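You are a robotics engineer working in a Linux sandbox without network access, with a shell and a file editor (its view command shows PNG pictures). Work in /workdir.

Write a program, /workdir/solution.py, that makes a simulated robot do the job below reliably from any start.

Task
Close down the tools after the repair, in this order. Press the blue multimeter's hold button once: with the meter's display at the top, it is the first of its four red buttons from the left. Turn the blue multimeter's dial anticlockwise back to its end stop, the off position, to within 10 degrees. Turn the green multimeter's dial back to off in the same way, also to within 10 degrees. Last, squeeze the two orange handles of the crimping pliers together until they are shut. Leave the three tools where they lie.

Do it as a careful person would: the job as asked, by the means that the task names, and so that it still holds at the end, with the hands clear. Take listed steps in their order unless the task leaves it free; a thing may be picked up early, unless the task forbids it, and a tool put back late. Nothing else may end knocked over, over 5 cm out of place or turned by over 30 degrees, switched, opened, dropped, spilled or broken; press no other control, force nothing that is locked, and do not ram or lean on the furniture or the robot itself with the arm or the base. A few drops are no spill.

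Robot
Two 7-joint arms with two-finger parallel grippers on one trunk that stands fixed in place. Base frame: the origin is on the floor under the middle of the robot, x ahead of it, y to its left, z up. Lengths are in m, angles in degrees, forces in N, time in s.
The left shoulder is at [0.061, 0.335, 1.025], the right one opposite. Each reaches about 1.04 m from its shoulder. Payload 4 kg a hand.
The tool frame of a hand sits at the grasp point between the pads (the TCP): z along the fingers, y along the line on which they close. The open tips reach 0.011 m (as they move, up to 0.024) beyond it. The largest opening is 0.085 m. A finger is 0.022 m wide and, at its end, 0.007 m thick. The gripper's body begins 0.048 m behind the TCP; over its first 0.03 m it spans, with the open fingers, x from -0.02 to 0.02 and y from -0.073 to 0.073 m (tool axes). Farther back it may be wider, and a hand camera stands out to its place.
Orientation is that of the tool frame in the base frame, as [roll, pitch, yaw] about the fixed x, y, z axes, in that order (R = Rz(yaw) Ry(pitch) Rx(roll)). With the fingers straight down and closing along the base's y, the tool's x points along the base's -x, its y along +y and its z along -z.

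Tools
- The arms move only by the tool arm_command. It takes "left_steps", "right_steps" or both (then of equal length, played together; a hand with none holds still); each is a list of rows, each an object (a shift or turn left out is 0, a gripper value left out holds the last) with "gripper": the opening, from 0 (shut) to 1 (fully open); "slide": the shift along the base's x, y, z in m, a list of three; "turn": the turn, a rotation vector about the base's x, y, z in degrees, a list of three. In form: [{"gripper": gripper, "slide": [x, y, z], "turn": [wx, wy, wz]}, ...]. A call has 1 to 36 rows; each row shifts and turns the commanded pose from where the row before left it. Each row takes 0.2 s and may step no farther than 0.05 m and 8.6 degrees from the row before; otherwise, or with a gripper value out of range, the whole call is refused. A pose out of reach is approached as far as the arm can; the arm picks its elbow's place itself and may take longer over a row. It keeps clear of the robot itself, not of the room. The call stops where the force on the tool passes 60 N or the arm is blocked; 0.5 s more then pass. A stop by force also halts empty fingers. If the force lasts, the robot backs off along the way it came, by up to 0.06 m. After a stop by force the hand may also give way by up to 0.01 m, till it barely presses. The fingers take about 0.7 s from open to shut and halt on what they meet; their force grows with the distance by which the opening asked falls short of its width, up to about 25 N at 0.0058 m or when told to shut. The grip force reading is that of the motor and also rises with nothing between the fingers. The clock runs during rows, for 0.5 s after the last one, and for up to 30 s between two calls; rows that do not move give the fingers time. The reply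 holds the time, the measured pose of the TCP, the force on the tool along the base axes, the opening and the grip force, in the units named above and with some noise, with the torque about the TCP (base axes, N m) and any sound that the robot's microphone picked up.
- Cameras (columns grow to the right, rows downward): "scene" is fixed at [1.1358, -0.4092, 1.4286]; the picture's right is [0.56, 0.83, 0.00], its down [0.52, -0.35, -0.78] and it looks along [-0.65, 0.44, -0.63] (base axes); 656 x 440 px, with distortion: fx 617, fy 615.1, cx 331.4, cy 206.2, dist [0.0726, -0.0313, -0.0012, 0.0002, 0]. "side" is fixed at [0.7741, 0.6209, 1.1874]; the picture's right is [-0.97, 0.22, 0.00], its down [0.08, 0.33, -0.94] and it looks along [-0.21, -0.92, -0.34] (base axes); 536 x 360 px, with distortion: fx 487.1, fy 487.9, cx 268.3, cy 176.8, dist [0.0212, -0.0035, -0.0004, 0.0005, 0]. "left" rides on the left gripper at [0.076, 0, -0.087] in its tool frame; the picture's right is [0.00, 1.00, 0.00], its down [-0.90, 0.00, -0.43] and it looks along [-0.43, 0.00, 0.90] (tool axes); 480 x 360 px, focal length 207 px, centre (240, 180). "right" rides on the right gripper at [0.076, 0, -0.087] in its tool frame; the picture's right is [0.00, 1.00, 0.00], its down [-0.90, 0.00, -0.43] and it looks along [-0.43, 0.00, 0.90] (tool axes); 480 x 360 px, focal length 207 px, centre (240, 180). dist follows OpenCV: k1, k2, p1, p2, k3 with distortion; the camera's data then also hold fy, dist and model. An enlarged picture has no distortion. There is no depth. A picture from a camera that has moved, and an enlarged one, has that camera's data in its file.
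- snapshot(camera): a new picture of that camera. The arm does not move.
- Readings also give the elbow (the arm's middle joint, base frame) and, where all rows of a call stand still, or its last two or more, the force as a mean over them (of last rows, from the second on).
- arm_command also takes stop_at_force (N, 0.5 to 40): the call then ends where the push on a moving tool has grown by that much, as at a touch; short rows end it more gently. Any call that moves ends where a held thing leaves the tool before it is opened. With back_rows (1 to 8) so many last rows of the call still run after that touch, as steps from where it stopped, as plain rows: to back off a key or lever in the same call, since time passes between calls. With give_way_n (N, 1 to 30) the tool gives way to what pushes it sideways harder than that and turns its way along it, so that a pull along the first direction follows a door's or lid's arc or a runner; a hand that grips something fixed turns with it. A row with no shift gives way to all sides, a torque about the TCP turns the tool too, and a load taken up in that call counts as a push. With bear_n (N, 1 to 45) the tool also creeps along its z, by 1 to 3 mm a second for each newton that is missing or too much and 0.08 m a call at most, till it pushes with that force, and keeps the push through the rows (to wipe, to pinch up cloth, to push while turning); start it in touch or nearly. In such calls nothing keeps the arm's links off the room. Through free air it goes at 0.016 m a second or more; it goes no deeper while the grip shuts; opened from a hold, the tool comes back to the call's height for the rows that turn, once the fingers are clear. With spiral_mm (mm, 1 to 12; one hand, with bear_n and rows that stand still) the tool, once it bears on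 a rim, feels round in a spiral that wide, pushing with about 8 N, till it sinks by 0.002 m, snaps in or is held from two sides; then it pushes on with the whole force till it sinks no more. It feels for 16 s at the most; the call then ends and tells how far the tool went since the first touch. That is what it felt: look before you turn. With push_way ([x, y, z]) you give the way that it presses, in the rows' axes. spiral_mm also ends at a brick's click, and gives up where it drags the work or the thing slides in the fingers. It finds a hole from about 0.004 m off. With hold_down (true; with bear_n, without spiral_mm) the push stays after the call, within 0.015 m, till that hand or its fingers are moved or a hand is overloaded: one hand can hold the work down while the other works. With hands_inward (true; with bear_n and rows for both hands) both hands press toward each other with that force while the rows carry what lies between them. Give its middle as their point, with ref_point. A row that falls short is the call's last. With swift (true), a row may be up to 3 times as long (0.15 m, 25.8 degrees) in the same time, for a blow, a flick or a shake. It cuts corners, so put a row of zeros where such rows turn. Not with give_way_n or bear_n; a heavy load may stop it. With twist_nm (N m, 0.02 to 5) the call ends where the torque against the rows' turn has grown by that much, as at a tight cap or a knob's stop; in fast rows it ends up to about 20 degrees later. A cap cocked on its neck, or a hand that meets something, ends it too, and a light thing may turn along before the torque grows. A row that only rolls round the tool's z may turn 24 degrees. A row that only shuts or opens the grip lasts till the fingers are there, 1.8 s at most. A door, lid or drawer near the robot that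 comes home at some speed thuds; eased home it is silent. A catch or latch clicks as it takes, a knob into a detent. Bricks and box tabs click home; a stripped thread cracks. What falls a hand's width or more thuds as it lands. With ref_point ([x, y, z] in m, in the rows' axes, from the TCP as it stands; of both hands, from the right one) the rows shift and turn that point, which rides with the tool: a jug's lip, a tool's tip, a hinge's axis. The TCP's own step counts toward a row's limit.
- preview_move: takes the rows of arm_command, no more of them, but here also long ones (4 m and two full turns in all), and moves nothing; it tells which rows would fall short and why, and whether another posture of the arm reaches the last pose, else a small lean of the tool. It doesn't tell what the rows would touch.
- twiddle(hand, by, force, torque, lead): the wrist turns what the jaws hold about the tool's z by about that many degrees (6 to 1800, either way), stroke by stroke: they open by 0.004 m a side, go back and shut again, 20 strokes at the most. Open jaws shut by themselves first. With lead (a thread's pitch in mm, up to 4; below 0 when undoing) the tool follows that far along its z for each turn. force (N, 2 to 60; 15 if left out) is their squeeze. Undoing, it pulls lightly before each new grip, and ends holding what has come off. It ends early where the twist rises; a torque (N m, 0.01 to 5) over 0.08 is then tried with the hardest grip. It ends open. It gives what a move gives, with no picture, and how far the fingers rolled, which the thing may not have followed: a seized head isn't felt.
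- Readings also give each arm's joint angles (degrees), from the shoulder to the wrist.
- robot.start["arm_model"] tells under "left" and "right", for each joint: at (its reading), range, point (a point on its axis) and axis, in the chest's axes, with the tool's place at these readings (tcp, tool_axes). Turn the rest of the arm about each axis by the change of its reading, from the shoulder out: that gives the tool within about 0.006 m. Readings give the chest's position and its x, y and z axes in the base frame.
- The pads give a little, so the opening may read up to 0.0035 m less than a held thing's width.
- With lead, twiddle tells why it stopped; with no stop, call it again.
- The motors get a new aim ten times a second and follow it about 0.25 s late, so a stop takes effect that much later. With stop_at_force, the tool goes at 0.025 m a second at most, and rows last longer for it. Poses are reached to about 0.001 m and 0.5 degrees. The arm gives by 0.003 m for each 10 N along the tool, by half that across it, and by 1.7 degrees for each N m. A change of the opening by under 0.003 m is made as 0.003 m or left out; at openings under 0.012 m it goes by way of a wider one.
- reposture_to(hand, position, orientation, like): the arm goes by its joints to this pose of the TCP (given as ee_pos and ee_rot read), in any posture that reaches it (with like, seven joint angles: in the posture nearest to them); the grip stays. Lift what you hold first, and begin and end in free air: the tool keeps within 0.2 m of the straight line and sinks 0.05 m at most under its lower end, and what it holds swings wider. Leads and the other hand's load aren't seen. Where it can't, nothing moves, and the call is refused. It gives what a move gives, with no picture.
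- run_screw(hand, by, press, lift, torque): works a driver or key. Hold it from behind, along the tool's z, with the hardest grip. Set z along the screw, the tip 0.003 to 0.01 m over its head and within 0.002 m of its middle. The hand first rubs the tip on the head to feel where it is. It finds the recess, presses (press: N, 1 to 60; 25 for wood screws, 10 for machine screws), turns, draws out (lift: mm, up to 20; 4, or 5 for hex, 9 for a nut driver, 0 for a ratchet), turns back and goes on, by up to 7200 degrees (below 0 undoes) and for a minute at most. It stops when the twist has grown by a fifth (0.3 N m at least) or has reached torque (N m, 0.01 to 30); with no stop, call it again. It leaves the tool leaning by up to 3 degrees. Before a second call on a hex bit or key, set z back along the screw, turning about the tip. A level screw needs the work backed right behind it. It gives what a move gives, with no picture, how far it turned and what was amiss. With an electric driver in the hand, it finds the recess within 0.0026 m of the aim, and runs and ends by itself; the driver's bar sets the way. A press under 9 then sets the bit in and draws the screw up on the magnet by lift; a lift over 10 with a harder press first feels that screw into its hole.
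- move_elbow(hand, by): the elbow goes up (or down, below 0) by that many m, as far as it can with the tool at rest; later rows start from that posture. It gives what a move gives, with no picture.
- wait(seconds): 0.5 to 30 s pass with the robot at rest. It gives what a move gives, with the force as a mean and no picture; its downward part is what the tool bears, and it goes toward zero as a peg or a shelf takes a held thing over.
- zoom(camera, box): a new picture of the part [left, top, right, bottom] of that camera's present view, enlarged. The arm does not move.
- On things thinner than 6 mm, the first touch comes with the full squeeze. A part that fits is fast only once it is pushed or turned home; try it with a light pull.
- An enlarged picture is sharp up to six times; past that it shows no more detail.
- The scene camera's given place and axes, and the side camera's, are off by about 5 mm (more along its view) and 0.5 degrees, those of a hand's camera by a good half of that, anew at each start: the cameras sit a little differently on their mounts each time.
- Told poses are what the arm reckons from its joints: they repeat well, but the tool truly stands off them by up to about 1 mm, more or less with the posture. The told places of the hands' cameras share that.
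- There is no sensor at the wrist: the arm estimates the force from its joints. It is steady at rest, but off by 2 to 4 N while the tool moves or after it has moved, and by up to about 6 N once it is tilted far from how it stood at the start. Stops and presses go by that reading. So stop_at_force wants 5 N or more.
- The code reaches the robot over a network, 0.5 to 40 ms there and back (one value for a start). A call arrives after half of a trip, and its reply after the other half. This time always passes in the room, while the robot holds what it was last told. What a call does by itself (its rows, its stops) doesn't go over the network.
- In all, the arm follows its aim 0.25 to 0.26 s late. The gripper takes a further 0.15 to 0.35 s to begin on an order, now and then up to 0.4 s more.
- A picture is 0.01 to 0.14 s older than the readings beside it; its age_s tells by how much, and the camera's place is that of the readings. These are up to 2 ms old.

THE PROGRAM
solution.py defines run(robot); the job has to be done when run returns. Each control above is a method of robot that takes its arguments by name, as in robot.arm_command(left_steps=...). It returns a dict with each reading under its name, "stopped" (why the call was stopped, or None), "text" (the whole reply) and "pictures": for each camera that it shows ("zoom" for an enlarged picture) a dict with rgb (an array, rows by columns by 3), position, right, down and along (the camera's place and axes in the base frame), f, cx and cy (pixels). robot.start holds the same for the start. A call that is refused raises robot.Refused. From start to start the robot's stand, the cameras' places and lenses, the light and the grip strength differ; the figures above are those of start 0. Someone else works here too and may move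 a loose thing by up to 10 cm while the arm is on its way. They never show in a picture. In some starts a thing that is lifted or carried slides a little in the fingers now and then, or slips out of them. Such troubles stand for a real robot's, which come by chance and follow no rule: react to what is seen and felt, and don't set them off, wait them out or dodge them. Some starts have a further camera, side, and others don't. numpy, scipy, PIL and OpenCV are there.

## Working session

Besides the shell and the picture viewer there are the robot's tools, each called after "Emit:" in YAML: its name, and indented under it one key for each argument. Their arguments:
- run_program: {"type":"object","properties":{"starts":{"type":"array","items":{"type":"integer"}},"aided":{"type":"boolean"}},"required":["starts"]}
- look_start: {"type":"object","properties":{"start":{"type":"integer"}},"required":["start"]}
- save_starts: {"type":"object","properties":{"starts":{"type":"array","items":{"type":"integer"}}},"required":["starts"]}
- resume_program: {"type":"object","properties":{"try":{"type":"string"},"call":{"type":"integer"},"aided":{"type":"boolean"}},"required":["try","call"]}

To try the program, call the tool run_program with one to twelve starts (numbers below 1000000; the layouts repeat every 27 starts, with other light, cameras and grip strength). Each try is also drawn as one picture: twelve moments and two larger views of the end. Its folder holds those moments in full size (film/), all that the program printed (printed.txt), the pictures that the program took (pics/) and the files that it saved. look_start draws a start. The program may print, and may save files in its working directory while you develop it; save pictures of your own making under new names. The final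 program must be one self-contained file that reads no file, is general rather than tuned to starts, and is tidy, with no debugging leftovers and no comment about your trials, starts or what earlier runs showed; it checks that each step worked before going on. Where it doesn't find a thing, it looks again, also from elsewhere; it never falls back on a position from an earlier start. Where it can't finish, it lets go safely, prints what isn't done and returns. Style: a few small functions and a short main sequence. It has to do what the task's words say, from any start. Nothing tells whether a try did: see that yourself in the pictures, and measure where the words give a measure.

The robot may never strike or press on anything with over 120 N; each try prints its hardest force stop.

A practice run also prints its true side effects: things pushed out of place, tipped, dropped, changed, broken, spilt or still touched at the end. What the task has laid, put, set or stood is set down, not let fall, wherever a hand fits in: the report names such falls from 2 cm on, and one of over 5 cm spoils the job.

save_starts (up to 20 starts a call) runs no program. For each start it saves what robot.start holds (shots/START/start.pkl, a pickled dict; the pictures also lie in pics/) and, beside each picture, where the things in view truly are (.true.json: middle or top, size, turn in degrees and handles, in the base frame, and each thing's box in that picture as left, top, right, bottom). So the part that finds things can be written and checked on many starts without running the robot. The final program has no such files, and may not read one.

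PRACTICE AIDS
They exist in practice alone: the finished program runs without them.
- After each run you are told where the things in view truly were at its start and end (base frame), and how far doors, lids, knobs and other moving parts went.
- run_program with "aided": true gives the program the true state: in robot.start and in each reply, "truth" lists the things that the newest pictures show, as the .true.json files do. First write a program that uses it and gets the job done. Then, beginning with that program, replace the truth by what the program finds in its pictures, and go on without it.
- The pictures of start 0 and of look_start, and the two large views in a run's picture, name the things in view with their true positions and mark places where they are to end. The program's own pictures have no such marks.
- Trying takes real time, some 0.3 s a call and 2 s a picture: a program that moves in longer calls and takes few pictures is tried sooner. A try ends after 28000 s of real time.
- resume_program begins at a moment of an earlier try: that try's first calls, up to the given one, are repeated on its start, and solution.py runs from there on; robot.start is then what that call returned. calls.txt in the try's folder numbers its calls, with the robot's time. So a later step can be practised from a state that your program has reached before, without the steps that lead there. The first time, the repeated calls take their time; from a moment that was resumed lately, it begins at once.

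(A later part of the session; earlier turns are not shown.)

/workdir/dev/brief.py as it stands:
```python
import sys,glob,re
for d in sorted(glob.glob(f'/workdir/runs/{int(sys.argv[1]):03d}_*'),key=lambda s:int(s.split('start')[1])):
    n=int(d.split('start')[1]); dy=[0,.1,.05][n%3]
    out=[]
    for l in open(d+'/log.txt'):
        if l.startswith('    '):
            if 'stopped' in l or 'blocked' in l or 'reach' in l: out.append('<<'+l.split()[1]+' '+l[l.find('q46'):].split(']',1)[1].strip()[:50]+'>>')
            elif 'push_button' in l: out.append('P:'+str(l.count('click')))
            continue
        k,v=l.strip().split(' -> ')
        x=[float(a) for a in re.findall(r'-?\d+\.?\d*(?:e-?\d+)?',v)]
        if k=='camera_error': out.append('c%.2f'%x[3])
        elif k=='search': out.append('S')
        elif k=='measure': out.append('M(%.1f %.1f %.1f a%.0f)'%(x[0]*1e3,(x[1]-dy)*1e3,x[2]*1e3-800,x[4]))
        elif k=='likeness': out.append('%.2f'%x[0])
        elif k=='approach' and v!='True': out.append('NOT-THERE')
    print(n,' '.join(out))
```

Emit:
run_program:
  starts: [3,4,5,6,7,8,9,10,11]
  aided: true

```text
start 3: the program ran to its end; ended at 189 s after 135 calls; force stops 0; side effects: none; picture: runs/016_start3/film.png
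truly, at the start (base frame, m): blue multimeter hold button middle [0.843, -0.045, 0.84], slid to -0.0 (shut 0.0, open 0.002); blue multimeter dial middle [0.8, -0.07, 0.843], turned to 90.0 degrees (shut 0.0, open 180.0); green multimeter dial middle [0.82, 0.11, 0.843], turned to 135.0 degrees (shut 0.0, open 180.0); crimping pliers handle middle [0.726, -0.238, 0.808], turned to 24.0 degrees (shut 0.0, open 28.0); black bench probe middle [0.715, 0.039, 0.83], turned -138.0 degrees; black lead plug middle [0.751, 0.11, 0.842], turned -90.0 degrees; red lead plug middle [0.751, 0.088, 0.842], turned -90.0 degrees; black bench lead middle [0.806, 0.155, 0.831]; red bench probe middle [0.775, 0.051, 0.806], turned 175.0 degrees
truly, at the end (base frame, m): blue multimeter hold button middle [0.843, -0.044, 0.84], slid to -0.0 (shut 0.0, open 0.002); blue multimeter dial middle [0.8, -0.07, 0.843], turned to 0.4 degrees (shut 0.0, open 180.0); green multimeter dial middle [0.819, 0.109, 0.843], turned to 0.5 degrees (shut 0.0, open 180.0); crimping pliers handle middle [0.726, -0.238, 0.808], turned to 24.0 degrees (shut 0.0, open 28.0); crimping pliers middle [0.783, -0.252, 0.808], turned -90.0 degrees; black lead plug middle [0.749, 0.108, 0.842], turned -89.0 degrees; black bench lead middle [0.807, 0.154, 0.831]; red lead plug middle [0.75, 0.086, 0.842], turned -89.0 degrees; relay middle [0.91, -0.35, 0.82], turned -40.0 degrees; blue ring lug middle [0.891, -0.476, 0.803], turned -85.0 degrees; black bench probe middle [0.719, 0.039, 0.827], turned -140.0 degrees; green multimeter hold button middle [0.862, 0.135, 0.84], slid to -0.0 (shut 0.0, open 0.002)
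truly, parts that move: blue multimeter hold button slides from 0 (shut) to 2 (open) mm: -0 at the start, -0 to 1.5 on the way, -0 at the end; blue multimeter dial turns from 0 (shut) to 180 (open) degrees: 90 at the start, 0.3 to 90.5 on the way, 0.4 at the end; green multimeter dial turns from 0 (shut) to 180 (open) degrees: 135 at the start, 0.5 to 135 on the way, 0.5 at the end; crimping pliers handle turns from 0 (shut) to 28 (open) degrees: 24 at the start, 24 to 24 on the way, 24 at the end; green multimeter hold button slides from 0 (shut) to 2 (open) mm: -0 at the start, -0 to -0 on the way, -0 at the end; blue multimeter light button slides from 0 (shut) to 2 (open) mm: -0 at the start, -0 to -0 on the way, -0 at the end; blue multimeter max button slides from 0 (shut) to 2 (open) mm: -0 at the start, -0 to -0 on the way, -0 at the end; blue multimeter rel button slides from 0 (shut) to 2 (open) mm: -0 at the start, -0 to -0 on the way, -0 at the end
Done: press the hold button
Done: turn the blue meter off
Done: turn the green meter off
Not done: shut the pliers (the pliers stay 24 degrees open)

start 4: the program ran to its end; ended at 187 s after 133 calls; force stops 0; side effects: none; picture: runs/016_start4/film.png
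truly, at the start (base frame, m): blue multimeter hold button middle [0.843, 0.055, 0.84], slid to -0.0 (shut 0.0, open 0.002); blue multimeter dial middle [0.8, 0.03, 0.843], turned to 90.0 degrees (shut 0.0, open 180.0); green multimeter dial middle [0.82, 0.21, 0.843], turned to 135.0 degrees (shut 0.0, open 180.0); crimping pliers handle middle [0.726, -0.138, 0.808], turned to 24.0 degrees (shut 0.0, open 28.0); black bench probe middle [0.715, 0.139, 0.83], turned -138.0 degrees; red lead plug middle [0.751, 0.188, 0.842], turned -90.0 degrees; black lead plug middle [0.751, 0.21, 0.842], turned -90.0 degrees; red bench probe middle [0.775, 0.151, 0.806], turned 175.0 degrees
truly, at the end (base frame, m): blue multimeter hold button middle [0.844, 0.057, 0.84], slid to -0.0 (shut 0.0, open 0.002); blue multimeter dial middle [0.801, 0.031, 0.843], turned to 0.7 degrees (shut 0.0, open 180.0); green multimeter dial middle [0.819, 0.208, 0.843], turned to 0.1 degrees (shut 0.0, open 180.0); crimping pliers handle middle [0.726, -0.138, 0.808], turned to 24.0 degrees (shut 0.0, open 28.0); black lead plug middle [0.75, 0.207, 0.842], turned -89.0 degrees; red lead plug middle [0.75, 0.185, 0.842], turned -89.0 degrees; black bench lead middle [0.806, 0.253, 0.83]; black bench probe middle [0.715, 0.137, 0.83], turned -139.0 degrees; green multimeter hold button middle [0.862, 0.233, 0.84], slid to -0.0 (shut 0.0, open 0.002); green multimeter middle [0.836, 0.208, 0.819], turned -89.0 degrees; green multimeter light button middle [0.862, 0.216, 0.84], slid to -0.0 (shut 0.0, open 0.002); red bench probe middle [0.775, 0.151, 0.806], turned 176.0 degrees; green multimeter max button middle [0.863, 0.2, 0.84], slid to -0.0 (shut 0.0, open 0.002); blue ring lug middle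 [0.891, -0.376, 0.803], turned -85.0 degrees; green multimeter rel button middle [0.863, 0.183, 0.84], slid to -0.0 (shut 0.0, open 0.002); crimping pliers middle [0.783, -0.152, 0.808], turned -90.0 degrees
truly, parts that move: blue multimeter hold button slides from 0 (shut) to 2 (open) mm: -0 at the start, -0 to 1.5 on the way, -0 at the end; blue multimeter dial turns from 0 (shut) to 180 (open) degrees: 90 at the start, 0.7 to 90.4 on the way, 0.7 at the end; green multimeter dial turns from 0 (shut) to 180 (open) degrees: 135 at the start, 0.1 to 135 on the way, 0.1 at the end; crimping pliers handle turns from 0 (shut) to 28 (open) degrees: 24 at the start, 24 to 24 on the way, 24 at the end; right bench drawer slides from 0 (shut) to 320 (open) mm: 0 at the start, 0 to 0 on the way, 0 at the end; green multimeter hold button slides from 0 (shut) to 2 (open) mm: -0 at the start, -0 to -0 on the way, -0 at the end; green multimeter light button slides from 0 (shut) to 2 (open) mm: -0 at the start, -0 to -0 on the way, -0 at the end; green multimeter max button slides from 0 (shut) to 2 (open) mm: -0 at the start, -0 to -0 on the way, -0 at the end
Done: press the hold button
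Done: turn the blue meter off
Done: turn the green meter off
Not done: shut the pliers (the pliers stay 24 degrees open)

start 5: the program ran to its end; ended at 204 s after 143 calls; force stops 0; side effects: none; picture: runs/016_start5/film.png
truly, at the start (base frame, m): blue multimeter hold button middle [0.843, 0.005, 0.84], slid to -0.0 (shut 0.0, open 0.002); blue multimeter dial middle [0.8, -0.02, 0.843], turned to 90.0 degrees (shut 0.0, open 180.0); green multimeter dial middle [0.82, 0.16, 0.843], turned to 135.0 degrees (shut 0.0, open 180.0); crimping pliers handle middle [0.726, -0.188, 0.808], turned to 24.0 degrees (shut 0.0, open 28.0); black bench probe middle [0.715, 0.089, 0.83], turned -138.0 degrees; black lead plug middle [0.751, 0.16, 0.842], turned -90.0 degrees; red lead plug middle [0.751, 0.138, 0.842], turned -90.0 degrees; black bench lead middle [0.806, 0.205, 0.831]; red bench probe middle [0.775, 0.101, 0.806], turned 175.0 degrees; green multimeter middle [0.837, 0.16, 0.819], turned -90.0 degrees; green multimeter hold button middle [0.863, 0.185, 0.84], slid to -0.0 (shut 0.0, open 0.002); green multimeter light button middle [0.863, 0.168, 0.84], slid to -0.0 (shut 0.0, open 0.002); green multimeter max button middle [0.863, 0.151, 0.84], slid to -0.0 (shut 0.0, open 0.002); green multimeter rel button middle [0.863, 0.135, 0.84], slid to -0.0 (shut 0.0, open 0.002); blue multimeter middle [0.817, -0.02, 0.819], turned -90.0 degrees; blue multimeter light button middle [0.843, -0.012, 0.84], slid to -0.0 (shut 0.0, open 0.002)
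truly, at the end (base frame, m): blue multimeter hold button middle [0.843, 0.007, 0.84], slid to -0.0 (shut 0.0, open 0.002); blue multimeter dial middle [0.801, -0.019, 0.843], turned to 0.0 degrees (shut 0.0, open 180.0); green multimeter dial middle [0.823, 0.162, 0.843], turned to 0.0 degrees (shut 0.0, open 180.0); crimping pliers handle middle [0.726, -0.188, 0.808], turned to 24.0 degrees (shut 0.0, open 28.0); black lead plug middle [0.753, 0.162, 0.842], turned -90.0 degrees; red lead plug middle [0.754, 0.14, 0.842], turned -90.0 degrees; black bench lead middle [0.808, 0.206, 0.831]; crimping pliers middle [0.783, -0.202, 0.808], turned -90.0 degrees; black bench probe middle [0.717, 0.09, 0.829], turned -138.0 degrees; blue ring lug middle [0.891, -0.426, 0.803], turned -85.0 degrees; green multimeter hold button middle [0.866, 0.187, 0.84], slid to -0.0 (shut 0.0, open 0.002); green multimeter light button middle [0.866, 0.171, 0.84], slid to -0.0 (shut 0.0, open 0.002); green multimeter middle [0.84, 0.162, 0.819], turned -90.0 degrees; relay middle [0.91, -0.3, 0.82], turned -40.0 degrees; red bench probe middle [0.775, 0.101, 0.806], turned 176.0 degrees; green multimeter max button middle [0.866, 0.154, 0.84], slid to -0.0 (shut 0.0, open 0.002)
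truly, parts that move: blue multimeter hold button slides from 0 (shut) to 2 (open) mm: -0 at the start, -0 to 1.5 on the way, -0 at the end; blue multimeter dial turns from 0 (shut) to 180 (open) degrees: 90 at the start, 0 to 90 on the way, 0 at the end; green multimeter dial turns from 0 (shut) to 180 (open) degrees: 135 at the start, 0 to 135.5 on the way, 0 at the end; crimping pliers handle turns from 0 (shut) to 28 (open) degrees: 24 at the start, 24 to 24 on the way, 24 at the end; green multimeter hold button slides from 0 (shut) to 2 (open) mm: -0 at the start, -0 to -0 on the way, -0 at the end; green multimeter light button slides from 0 (shut) to 2 (open) mm: -0 at the start, -0 to -0 on the way, -0 at the end; green multimeter max button slides from 0 (shut) to 2 (open) mm: -0 at the start, -0 to -0 on the way, -0 at the end; green multimeter rel button slides from 0 (shut) to 2 (open) mm: -0 at the start, -0 to -0 on the way, -0 at the end
Done: press the hold button
Done: turn the blue meter off
Done: turn the green meter off
Not done: shut the pliers (the pliers stay 24 degrees open)

start 6: the program ran to its end; ended at 187 s after 136 calls; force stops 0; side effects: none; picture: runs/016_start6/film.png
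truly, at the start (base frame, m): blue multimeter hold button middle [0.843, -0.045, 0.84], slid to -0.0 (shut 0.0, open 0.002); blue multimeter dial middle [0.8, -0.07, 0.843], turned to 90.0 degrees (shut 0.0, open 180.0); green multimeter dial middle [0.82, 0.11, 0.843], turned to 135.0 degrees (shut 0.0, open 180.0); crimping pliers handle middle [0.726, -0.238, 0.808], turned to 24.0 degrees (shut 0.0, open 28.0); black lead plug middle [0.751, 0.11, 0.842], turned -90.0 degrees; black bench probe middle [0.715, 0.039, 0.83], turned -138.0 degrees; red lead plug middle [0.751, 0.088, 0.842], turned -90.0 degrees; black bench lead middle [0.806, 0.155, 0.831]; red bench probe middle [0.775, 0.051, 0.806], turned 175.0 degrees; green multimeter middle [0.837, 0.11, 0.819], turned -90.0 degrees; green multimeter hold button middle [0.863, 0.135, 0.84], slid to -0.0 (shut 0.0, open 0.002); green multimeter light button middle [0.863, 0.118, 0.84], slid to -0.0 (shut 0.0, open 0.002); green multimeter max button middle [0.863, 0.101, 0.84], slid to -0.0 (shut 0.0, open 0.002); green multimeter rel button middle [0.863, 0.085, 0.84], slid to -0.0 (shut 0.0, open 0.002); crimping pliers middle [0.783, -0.252, 0.808], turned -90.0 degrees; red bench lead middle [0.862, 0.03, 0.81]
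truly, at the end (base frame, m): blue multimeter hold button middle [0.843, -0.045, 0.84], slid to -0.0 (shut 0.0, open 0.002); blue multimeter dial middle [0.8, -0.07, 0.843], turned to 0.0 degrees (shut 0.0, open 180.0); green multimeter dial middle [0.817, 0.108, 0.843], turned to 0.8 degrees (shut 0.0, open 180.0); crimping pliers handle middle [0.726, -0.238, 0.808], turned to 24.0 degrees (shut 0.0, open 28.0); crimping pliers middle [0.783, -0.252, 0.808], turned -90.0 degrees; black lead plug middle [0.747, 0.107, 0.842], turned -89.0 degrees; black bench lead middle [0.805, 0.154, 0.831]; red lead plug middle [0.748, 0.085, 0.842], turned -89.0 degrees; relay middle [0.91, -0.35, 0.82], turned -40.0 degrees; blue ring lug middle [0.891, -0.476, 0.803], turned -85.0 degrees; black bench probe middle [0.717, 0.038, 0.827], turned -140.0 degrees; green multimeter hold button middle [0.859, 0.134, 0.84], slid to -0.0 (shut 0.0, open 0.002)
truly, parts that move: blue multimeter hold button slides from 0 (shut) to 2 (open) mm: -0 at the start, -0 to 1.5 on the way, -0 at the end; blue multimeter dial turns from 0 (shut) to 180 (open) degrees: 90 at the start, 0 to 90 on the way, 0 at the end; green multimeter dial turns from 0 (shut) to 180 (open) degrees: 135 at the start, 0.8 to 135.5 on the way, 0.8 at the end; crimping pliers handle turns from 0 (shut) to 28 (open) degrees: 24 at the start, 24 to 24 on the way, 24 at the end; green multimeter hold button slides from 0 (shut) to 2 (open) mm: -0 at the start, -0 to -0 on the way, -0 at the end; green multimeter light button slides from 0 (shut) to 2 (open) mm: -0 at the start, -0 to -0 on the way, -0 at the end; green multimeter max button slides from 0 (shut) to 2 (open) mm: -0 at the start, -0 to -0 on the way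, -0 at the end; green multimeter rel button slides from 0 (shut) to 2 (open) mm: -0 at the start, -0 to -0 on the way, -0 at the end
Done: press the hold button
Done: turn the blue meter off
Done: turn the green meter off
Not done: shut the pliers (the pliers stay 24 degrees open)

start 7: the program ran to its end; ended at 192 s after 137 calls; force stops 0; side effects: none; picture: runs/016_start7/film.png
truly, at the start (base frame, m): blue multimeter hold button middle [0.843, 0.055, 0.84], slid to -0.0 (shut 0.0, open 0.002); blue multimeter dial middle [0.8, 0.03, 0.843], turned to 90.0 degrees (shut 0.0, open 180.0); green multimeter dial middle [0.82, 0.21, 0.843], turned to 135.0 degrees (shut 0.0, open 180.0); crimping pliers handle middle [0.726, -0.138, 0.808], turned to 24.0 degrees (shut 0.0, open 28.0); black bench probe middle [0.715, 0.139, 0.83], turned -138.0 degrees; red lead plug middle [0.751, 0.188, 0.842], turned -90.0 degrees; black lead plug middle [0.751, 0.21, 0.842], turned -90.0 degrees
truly, at the end (base frame, m): blue multimeter hold button middle [0.842, 0.055, 0.84], slid to -0.0 (shut 0.0, open 0.002); blue multimeter dial middle [0.8, 0.029, 0.843], turned to 0.4 degrees (shut 0.0, open 180.0); green multimeter dial middle [0.818, 0.209, 0.843], turned to 0.0 degrees (shut 0.0, open 180.0); crimping pliers handle middle [0.726, -0.138, 0.808], turned to 24.0 degrees (shut 0.0, open 28.0); black lead plug middle [0.749, 0.209, 0.842], turned -90.0 degrees; red lead plug middle [0.749, 0.187, 0.842], turned -90.0 degrees; black bench lead middle [0.806, 0.254, 0.831]; black bench probe middle [0.715, 0.138, 0.83], turned -138.0 degrees; green multimeter hold button middle [0.861, 0.235, 0.84], slid to -0.0 (shut 0.0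, open 0.002); green multimeter middle [0.835, 0.21, 0.819], turned -90.0 degrees; green multimeter light button middle [0.861, 0.218, 0.84], slid to -0.0 (shut 0.0, open 0.002); red bench probe middle [0.775, 0.151, 0.806], turned 175.0 degrees; green multimeter max button middle [0.861, 0.201, 0.84], slid to -0.0 (shut 0.0, open 0.002); blue ring lug middle [0.891, -0.376, 0.803], turned -85.0 degrees; green multimeter rel button middle [0.862, 0.185, 0.84], slid to -0.0 (shut 0.0, open 0.002); crimping pliers middle [0.783, -0.152, 0.808], turned -90.0 degrees
truly, parts that move: blue multimeter hold button slides from 0 (shut) to 2 (open) mm: -0 at the start, -0 to 1.5 on the way, -0 at the end; blue multimeter dial turns from 0 (shut) to 180 (open) degrees: 90 at the start, 0.4 to 90.3 on the way, 0.4 at the end; green multimeter dial turns from 0 (shut) to 180 (open) degrees: 135 at the start, 0 to 135 on the way, 0 at the end; crimping pliers handle turns from 0 (shut) to 28 (open) degrees: 24 at the start, 24 to 24 on the way, 24 at the end; right bench drawer slides from 0 (shut) to 320 (open) mm: 0 at the start, 0 to 0 on the way, 0 at the end; green multimeter hold button slides from 0 (shut) to 2 (open) mm: -0 at the start, -0 to -0 on the way, -0 at the end; green multimeter light button slides from 0 (shut) to 2 (open) mm: -0 at the start, -0 to -0 on the way, -0 at the end; green multimeter max button slides from 0 (shut) to 2 (open) mm: -0 at the start, -0 to -0 on the way, -0 at the end
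Done: press the hold button
Done: turn the blue meter off
Done: turn the green meter off
Not done: shut the pliers (the pliers stay 24 degrees open)

start 8: the program ran to its end; ended at 190 s after 133 calls; force stops 0; side effects: none; picture: runs/016_start8/film.png
truly, at the start (base frame, m): blue multimeter hold button middle [0.843, 0.005, 0.84], slid to -0.0 (shut 0.0, open 0.002); blue multimeter dial middle [0.8, -0.02, 0.843], turned to 90.0 degrees (shut 0.0, open 180.0); green multimeter dial middle [0.82, 0.16, 0.843], turned to 135.0 degrees (shut 0.0, open 180.0); crimping pliers handle middle [0.726, -0.188, 0.808], turned to 24.0 degrees (shut 0.0, open 28.0); black bench probe middle [0.715, 0.089, 0.83], turned -138.0 degrees; black lead plug middle [0.751, 0.16, 0.842], turned -90.0 degrees; red lead plug middle [0.751, 0.138, 0.842], turned -90.0 degrees; red bench probe middle [0.775, 0.101, 0.806], turned 175.0 degrees; black bench lead middle [0.806, 0.205, 0.831]
truly, at the end (base frame, m): blue multimeter hold button middle [0.843, 0.007, 0.84], slid to -0.0 (shut 0.0, open 0.002); blue multimeter dial middle [0.801, -0.019, 0.843], turned to 0.5 degrees (shut 0.0, open 180.0); green multimeter dial middle [0.822, 0.159, 0.843], turned to 0.4 degrees (shut 0.0, open 180.0); crimping pliers handle middle [0.726, -0.188, 0.808], turned to 24.0 degrees (shut 0.0, open 28.0); black lead plug middle [0.752, 0.159, 0.842], turned -90.0 degrees; red lead plug middle [0.752, 0.137, 0.842], turned -90.0 degrees; black bench lead middle [0.807, 0.204, 0.831]; crimping pliers middle [0.783, -0.202, 0.808], turned -90.0 degrees; black bench probe middle [0.716, 0.088, 0.829], turned -139.0 degrees; blue ring lug middle [0.891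, -0.426, 0.803], turned -85.0 degrees; green multimeter hold button middle [0.865, 0.185, 0.84], slid to -0.0 (shut 0.0, open 0.002); green multimeter light button middle [0.865, 0.168, 0.84], slid to -0.0 (shut 0.0, open 0.002); green multimeter middle [0.839, 0.159, 0.819], turned -90.0 degrees; relay middle [0.91, -0.3, 0.82], turned -40.0 degrees; red bench probe middle [0.775, 0.101, 0.806], turned 176.0 degrees; green multimeter max button middle [0.865, 0.151, 0.84], slid to -0.0 (shut 0.0, open 0.002)
truly, parts that move: blue multimeter hold button slides from 0 (shut) to 2 (open) mm: -0 at the start, -0 to 1.5 on the way, -0 at the end; blue multimeter dial turns from 0 (shut) to 180 (open) degrees: 90 at the start, 0.5 to 90.1 on the way, 0.5 at the end; green multimeter dial turns from 0 (shut) to 180 (open) degrees: 135 at the start, 0.4 to 135.1 on the way, 0.4 at the end; crimping pliers handle turns from 0 (shut) to 28 (open) degrees: 24 at the start, 24 to 24 on the way, 24 at the end; green multimeter hold button slides from 0 (shut) to 2 (open) mm: -0 at the start, -0 to -0 on the way, -0 at the end; green multimeter light button slides from 0 (shut) to 2 (open) mm: -0 at the start, -0 to -0 on the way, -0 at the end; green multimeter max button slides from 0 (shut) to 2 (open) mm: -0 at the start, -0 to -0 on the way, -0 at the end; blue multimeter light button slides from 0 (shut) to 2 (open) mm: -0 at the start, -0 to -0 on the way, -0 at the end
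Done: press the hold button
Done: turn the blue meter off
Done: turn the green meter off
Not done: shut the pliers (the pliers stay 24 degrees open)

start 9: the program ran to its end; ended at 189 s after 136 calls; force stops 0; side effects: none; picture: runs/016_start9/film.png
truly, at the start (base frame, m): blue multimeter hold button middle [0.843, -0.045, 0.84], slid to -0.0 (shut 0.0, open 0.002); blue multimeter dial middle [0.8, -0.07, 0.843], turned to 90.0 degrees (shut 0.0, open 180.0); green multimeter dial middle [0.82, 0.11, 0.843], turned to 135.0 degrees (shut 0.0, open 180.0); crimping pliers handle middle [0.726, -0.238, 0.808], turned to 24.0 degrees (shut 0.0, open 28.0); black bench probe middle [0.715, 0.039, 0.83], turned -138.0 degrees; black lead plug middle [0.751, 0.11, 0.842], turned -90.0 degrees; red lead plug middle [0.751, 0.088, 0.842], turned -90.0 degrees; black bench lead middle [0.806, 0.155, 0.831]; red bench probe middle [0.775, 0.051, 0.806], turned 175.0 degrees
truly, at the end (base frame, m): blue multimeter hold button middle [0.842, -0.045, 0.84], slid to -0.0 (shut 0.0, open 0.002); blue multimeter dial middle [0.799, -0.07, 0.843], turned to 0.4 degrees (shut 0.0, open 180.0); green multimeter dial middle [0.821, 0.111, 0.843], turned to 0.0 degrees (shut 0.0, open 180.0); crimping pliers handle middle [0.726, -0.238, 0.808], turned to 24.0 degrees (shut 0.0, open 28.0); crimping pliers middle [0.783, -0.252, 0.808], turned -90.0 degrees; black lead plug middle [0.752, 0.109, 0.842], turned -89.0 degrees; black bench lead middle [0.807, 0.154, 0.831]; red lead plug middle [0.752, 0.087, 0.842], turned -89.0 degrees; relay middle [0.91, -0.35, 0.82], turned -40.0 degrees; blue ring lug middle [0.891, -0.476, 0.803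], turned -85.0 degrees; black bench probe middle [0.716, 0.038, 0.829], turned -139.0 degrees; green multimeter hold button middle [0.864, 0.137, 0.84], slid to -0.0 (shut 0.0, open 0.002)
truly, parts that move: blue multimeter hold button slides from 0 (shut) to 2 (open) mm: -0 at the start, -0 to 1.5 on the way, -0 at the end; blue multimeter dial turns from 0 (shut) to 180 (open) degrees: 90 at the start, 0.4 to 90 on the way, 0.4 at the end; green multimeter dial turns from 0 (shut) to 180 (open) degrees: 135 at the start, -0 to 135.9 on the way, 0 at the end; crimping pliers handle turns from 0 (shut) to 28 (open) degrees: 24 at the start, 24 to 24 on the way, 24 at the end; green multimeter hold button slides from 0 (shut) to 2 (open) mm: -0 at the start, -0 to -0 on the way, -0 at the end; blue multimeter light button slides from 0 (shut) to 2 (open) mm: -0 at the start, -0 to -0 on the way, -0 at the end; blue multimeter max button slides from 0 (shut) to 2 (open) mm: -0 at the start, -0 to -0 on the way, -0 at the end; blue multimeter rel button slides from 0 (shut) to 2 (open) mm: -0 at the start, -0 to -0 on the way, -0 at the end
Done: press the hold button
Done: turn the blue meter off
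Done: turn the green meter off
Not done: shut the pliers (the pliers stay 24 degrees open)

start 10: the program ran to its end; ended at 191 s after 134 calls; force stops 0; side effects: none; picture: runs/016_start10/film.png
truly, at the start (base frame, m): blue multimeter hold button middle [0.843, 0.055, 0.84], slid to -0.0 (shut 0.0, open 0.002); blue multimeter dial middle [0.8, 0.03, 0.843], turned to 90.0 degrees (shut 0.0, open 180.0); green multimeter dial middle [0.82, 0.21, 0.843], turned to 135.0 degrees (shut 0.0, open 180.0); crimping pliers handle middle [0.726, -0.138, 0.808], turned to 24.0 degrees (shut 0.0, open 28.0); black bench probe middle [0.715, 0.139, 0.83], turned -138.0 degrees; red lead plug middle [0.751, 0.188, 0.842], turned -90.0 degrees; black lead plug middle [0.751, 0.21, 0.842], turned -90.0 degrees; crimping pliers middle [0.783, -0.152, 0.808], turned -90.0 degrees
truly, at the end (base frame, m): blue multimeter hold button middle [0.842, 0.054, 0.84], slid to -0.0 (shut 0.0, open 0.002); blue multimeter dial middle [0.799, 0.029, 0.843], turned to 0.4 degrees (shut 0.0, open 180.0); green multimeter dial middle [0.821, 0.21, 0.843], turned to 0.8 degrees (shut 0.0, open 180.0); crimping pliers handle middle [0.726, -0.138, 0.808], turned to 24.0 degrees (shut 0.0, open 28.0); black lead plug middle [0.751, 0.208, 0.842], turned -89.0 degrees; red lead plug middle [0.752, 0.186, 0.842], turned -89.0 degrees; black bench lead middle [0.806, 0.254, 0.831]; black bench probe middle [0.716, 0.137, 0.829], turned -139.0 degrees; green multimeter hold button middle [0.863, 0.236, 0.84], slid to -0.0 (shut 0.0, open 0.002); green multimeter middle [0.838, 0.21, 0.819], turned -89.0 degrees; green multimeter light button middle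 [0.864, 0.219, 0.84], slid to -0.0 (shut 0.0, open 0.002); red bench probe middle [0.775, 0.151, 0.806], turned 175.0 degrees; green multimeter max button middle [0.864, 0.202, 0.84], slid to -0.0 (shut 0.0, open 0.002); blue ring lug middle [0.891, -0.376, 0.803], turned -85.0 degrees; green multimeter rel button middle [0.864, 0.186, 0.84], slid to -0.0 (shut 0.0, open 0.002); crimping pliers middle [0.783, -0.152, 0.808], turned -90.0 degrees
truly, parts that move: blue multimeter hold button slides from 0 (shut) to 2 (open) mm: -0 at the start, -0 to 1.5 on the way, -0 at the end; blue multimeter dial turns from 0 (shut) to 180 (open) degrees: 90 at the start, 0.4 to 90 on the way, 0.4 at the end; green multimeter dial turns from 0 (shut) to 180 (open) degrees: 135 at the start, 0.8 to 135.4 on the way, 0.8 at the end; crimping pliers handle turns from 0 (shut) to 28 (open) degrees: 24 at the start, 24 to 24 on the way, 24 at the end; right bench drawer slides from 0 (shut) to 320 (open) mm: 0 at the start, 0 to 0 on the way, 0 at the end; green multimeter hold button slides from 0 (shut) to 2 (open) mm: -0 at the start, -0 to -0 on the way, -0 at the end; green multimeter light button slides from 0 (shut) to 2 (open) mm: -0 at the start, -0 to -0 on the way, -0 at the end; green multimeter max button slides from 0 (shut) to 2 (open) mm: -0 at the start, -0 to -0 on the way, -0 at the end
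Done: press the hold button
Done: turn the blue meter off
Done: turn the green meter off
Not done: shut the pliers (the pliers stay 24 degrees open)

start 11: the program ran to its end; ended at 187 s after 134 calls; force stops 0; side effects: none; picture: runs/016_start11/film.png
truly, at the start (base frame, m): blue multimeter hold button middle [0.843, 0.005, 0.84], slid to -0.0 (shut 0.0, open 0.002); blue multimeter dial middle [0.8, -0.02, 0.843], turned to 90.0 degrees (shut 0.0, open 180.0); green multimeter dial middle [0.82, 0.16, 0.843], turned to 135.0 degrees (shut 0.0, open 180.0); crimping pliers handle middle [0.726, -0.188, 0.808], turned to 24.0 degrees (shut 0.0, open 28.0); crimping pliers middle [0.783, -0.202, 0.808], turned -90.0 degrees; black bench probe middle [0.715, 0.089, 0.83], turned -138.0 degrees; black lead plug middle [0.751, 0.16, 0.842], turned -90.0 degrees; red lead plug middle [0.751, 0.138, 0.842], turned -90.0 degrees
truly, at the end (base frame, m): blue multimeter hold button middle [0.843, 0.005, 0.84], slid to -0.0 (shut 0.0, open 0.002); blue multimeter dial middle [0.801, -0.021, 0.843], turned to 0.1 degrees (shut 0.0, open 180.0); green multimeter dial middle [0.82, 0.159, 0.843], turned to 0.9 degrees (shut 0.0, open 180.0); crimping pliers handle middle [0.726, -0.188, 0.808], turned to 24.0 degrees (shut 0.0, open 28.0); black lead plug middle [0.751, 0.158, 0.842], turned -89.0 degrees; red lead plug middle [0.751, 0.136, 0.842], turned -89.0 degrees; black bench lead middle [0.807, 0.203, 0.831]; crimping pliers middle [0.783, -0.202, 0.808], turned -90.0 degrees; black bench probe middle [0.715, 0.087, 0.83], turned -139.0 degrees; blue ring lug middle [0.891, -0.426, 0.803], turned -85.0 degrees; green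 multimeter hold button middle [0.863, 0.185, 0.84], slid to -0.0 (shut 0.0, open 0.002); green multimeter light button middle [0.863, 0.168, 0.84], slid to -0.0 (shut 0.0, open 0.002); green multimeter middle [0.837, 0.159, 0.819], turned -89.0 degrees; relay middle [0.91, -0.3, 0.82], turned -40.0 degrees; red bench probe middle [0.775, 0.101, 0.806], turned 175.0 degrees; green multimeter max button middle [0.864, 0.151, 0.84], slid to -0.0 (shut 0.0, open 0.002)
truly, parts that move: blue multimeter hold button slides from 0 (shut) to 2 (open) mm: -0 at the start, -0 to 1.5 on the way, -0 at the end; blue multimeter dial turns from 0 (shut) to 180 (open) degrees: 90 at the start, 0.1 to 90 on the way, 0.1 at the end; green multimeter dial turns from 0 (shut) to 180 (open) degrees: 135 at the start, 0.9 to 135.2 on the way, 0.9 at the end; crimping pliers handle turns from 0 (shut) to 28 (open) degrees: 24 at the start, 24 to 24 on the way, 24 at the end; green multimeter hold button slides from 0 (shut) to 2 (open) mm: -0 at the start, -0 to -0 on the way, -0 at the end; green multimeter light button slides from 0 (shut) to 2 (open) mm: -0 at the start, -0 to -0 on the way, -0 at the end; green multimeter max button slides from 0 (shut) to 2 (open) mm: -0 at the start, -0 to -0 on the way, -0 at the end; blue multimeter light button slides from 0 (shut) to 2 (open) mm: -0 at the start, -0 to -0 on the way, -0 at the end
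Done: press the hold button
Done: turn the blue meter off
Done: turn the green meter off
Not done: shut the pliers (the pliers stay 24 degrees open)
```

```bash
cd /workdir; python3 dev/brief.py 16
```

```text
3 c0.67 c0.44 S M(800.0 -69.9 39.6 a90) 0.76 P:1 P:0 M(800.3 -69.6 39.1 a90) 0.17 0.88 M(800.4 -69.5 39.4 a24) 0.87 M(800.2 -69.4 39.3 a-0) S M(818.2 109.7 37.3 a134) 0.94 M(817.2 109.2 36.7 a56) 0.89 M(817.1 109.1 36.5 a0) S M(755.2 -217.6 9.3 a24) 0.21 NOT-THERE M(754.9 -217.1 9.3 a24) 0.20 NOT-THERE M(755.0 -217.6 9.3 a24) 0.22 NOT-THERE M(754.8 -217.0 9.3 a24) 0.25 NOT-THERE M(754.7 -217.4 9.3 a24) 0.25 NOT-THERE M(754.8 -217.2 9.3 a24)
4 c0.52 c0.54 S M(799.6 -68.7 38.2 a90) 0.77 P:1 P:0 M(799.5 -68.7 38.4 a90) 0.20 0.94 M(800.8 -68.3 37.8 a17) 0.92 M(801.1 -68.1 38.1 a1) S M(821.0 108.3 39.8 a135) 0.88 M(820.2 106.3 39.8 a45) 0.90 M(820.2 106.1 40.1 a-0) S M(754.3 -216.4 8.1 a24) 0.34 NOT-THERE M(754.3 -216.7 8.1 a24) 0.33 NOT-THERE M(754.3 -216.5 8.1 a24) 0.33 NOT-THERE M(754.4 -216.3 8.1 a24) 0.32 NOT-THERE M(754.1 -216.4 8.1 a24) 0.33 NOT-THERE M(754.2 -216.8 8.1 a24)
5 c0.66 c0.64 S M(800.4 -70.2 37.3 a90) 0.77 P:1 P:0 M(800.4 -69.8 37.8 a90) 0.98 0.78 P:1 P:0 M(800.1 -70.0 38.1 a90) 0.18 0.87 M(800.8 -69.7 38.1 a21) 0.89 M(801.4 -69.2 37.7 a-0) S M(820.3 110.6 39.8 a136) 0.90 M(822.1 111.0 39.2 a52) 0.90 M(823.4 112.8 39.7 a-0) S M(754.2 -218.2 7.7 a24) 0.34 NOT-THERE M(754.3 -218.1 7.7 a24) 0.32 NOT-THERE M(754.4 -218.3 7.7 a24) 0.31 NOT-THERE M(754.3 -218.2 7.7 a24) 0.32 NOT-THERE M(754.3 -218.1 7.7 a24) 0.35 NOT-THERE M(754.3 -218.1 7.7 a24)
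6 c0.68 c0.60 S M(799.8 -69.7 39.5 a90) 0.72 P:1 P:0 M(799.7 -69.7 39.1 a90) 0.17 0.89 M(799.7 -69.9 39.1 a23) 0.86 M(799.7 -69.9 39.6 a-0) S M(819.3 109.1 38.3 a135) 0.95 M(817.5 108.4 38.6 a56) 0.96 M(815.8 107.6 38.0 a0) S M(754.4 -217.6 9.6 a24) 0.32 NOT-THERE M(754.4 -217.6 9.6 a24) 0.30 NOT-THERE M(754.5 -217.5 9.6 a24) 0.29 NOT-THERE M(754.4 -217.7 9.6 a24) 0.30 NOT-THERE M(754.5 -217.6 9.6 a24) 0.29 NOT-THERE M(754.5 -217.6 9.6 a24)
7 c0.66 c0.58 S M(800.2 -70.0 38.7 a90) 0.79 P:1 P:0 M(800.2 -70.0 38.6 a90) 0.18 0.92 M(799.7 -70.9 39.2 a18) 0.93 M(799.9 -71.2 38.4 a0) S M(819.3 110.8 36.9 a135) 0.94 M(817.7 110.7 37.3 a45) 0.93 M(817.7 110.3 37.1 a-0) S M(754.6 -217.8 8.4 a24) 0.30 NOT-THERE M(754.9 -217.6 8.4 a24) 0.28 NOT-THERE M(754.6 -217.5 8.4 a24) 0.31 NOT-THERE M(754.7 -217.8 8.4 a24) 0.30 NOT-THERE M(754.7 -217.7 8.4 a24) 0.28 NOT-THERE M(754.6 -217.6 8.4 a24)
8 c0.59 c0.56 S M(799.2 -70.1 38.7 a90) 0.78 P:1 P:0 M(799.4 -69.9 38.5 a90) 0.18 0.86 M(799.3 -69.2 38.3 a20) 0.87 M(800.0 -69.1 38.3 a0) S M(820.5 110.6 38.8 a135) 0.88 M(822.3 109.8 38.1 a52) 0.87 M(822.5 109.9 38.5 a-0) S M(753.7 -217.5 8.3 a24) 0.16 NOT-THERE M(753.9 -217.7 8.3 a24) 0.22 NOT-THERE M(753.9 -217.7 8.3 a24) 0.27 NOT-THERE M(753.7 -217.5 8.3 a24) 0.24 NOT-THERE M(753.7 -217.5 8.3 a24) 0.20 NOT-THERE M(753.6 -217.6 8.3 a24)
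9 c0.61 c0.50 S M(800.6 -69.5 39.5 a90) 0.78 P:1 P:0 M(800.6 -69.7 39.3 a90) 0.18 0.92 M(800.0 -70.1 39.4 a23) 0.93 M(800.2 -69.4 40.1 a0) S M(819.5 110.3 35.6 a136) 0.95 M(819.7 110.6 36.1 a61) 0.90 M(820.3 110.9 36.6 a-0) S M(755.5 -217.6 10.1 a24) 0.28 NOT-THERE M(755.5 -217.8 10.1 a24) 0.30 NOT-THERE M(755.6 -217.8 10.1 a24) 0.27 NOT-THERE M(755.6 -217.6 10.1 a24) 0.27 NOT-THERE M(755.8 -217.6 10.1 a24) 0.29 NOT-THERE M(755.7 -218.0 10.1 a24)
10 c0.60 c0.60 S M(799.9 -69.1 38.9 a90) 0.79 P:1 P:0 M(799.4 -68.8 39.4 a90) 0.20 0.92 M(798.8 -69.3 39.0 a16) 0.93 M(798.9 -70.0 39.2 a0) S M(820.7 110.8 38.5 a136) 0.93 M(820.7 110.9 38.5 a45) 0.94 M(821.3 110.9 39.1 a0) S M(754.3 -216.7 9.2 a24) 0.31 NOT-THERE M(754.4 -216.8 9.2 a24) 0.32 NOT-THERE M(754.5 -216.6 9.2 a24) 0.31 NOT-THERE M(754.5 -216.8 9.2 a24) 0.31 NOT-THERE M(754.4 -216.7 9.2 a24) 0.34 NOT-THERE M(754.5 -216.7 9.2 a24)
11 c0.67 c0.61 S M(800.5 -70.2 39.9 a90) 0.79 P:1 P:0 M(800.6 -70.3 39.5 a90) 0.19 0.92 M(801.2 -70.4 39.7 a20) 0.91 M(801.1 -70.9 39.8 a-0) S M(819.7 110.0 38.2 a135) 0.94 M(819.7 109.7 38.0 a52) 0.93 M(820.0 109.1 38.0 a0) S M(755.1 -218.1 9.8 a24) 0.24 NOT-THERE M(755.0 -218.2 9.8 a24) 0.22 NOT-THERE M(755.0 -217.9 9.8 a24) 0.22 NOT-THERE M(755.0 -218.0 9.8 a24) 0.25 NOT-THERE M(755.0 -218.1 9.8 a24) 0.24 NOT-THERE M(755.3 -218.3 9.8 a24)
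```

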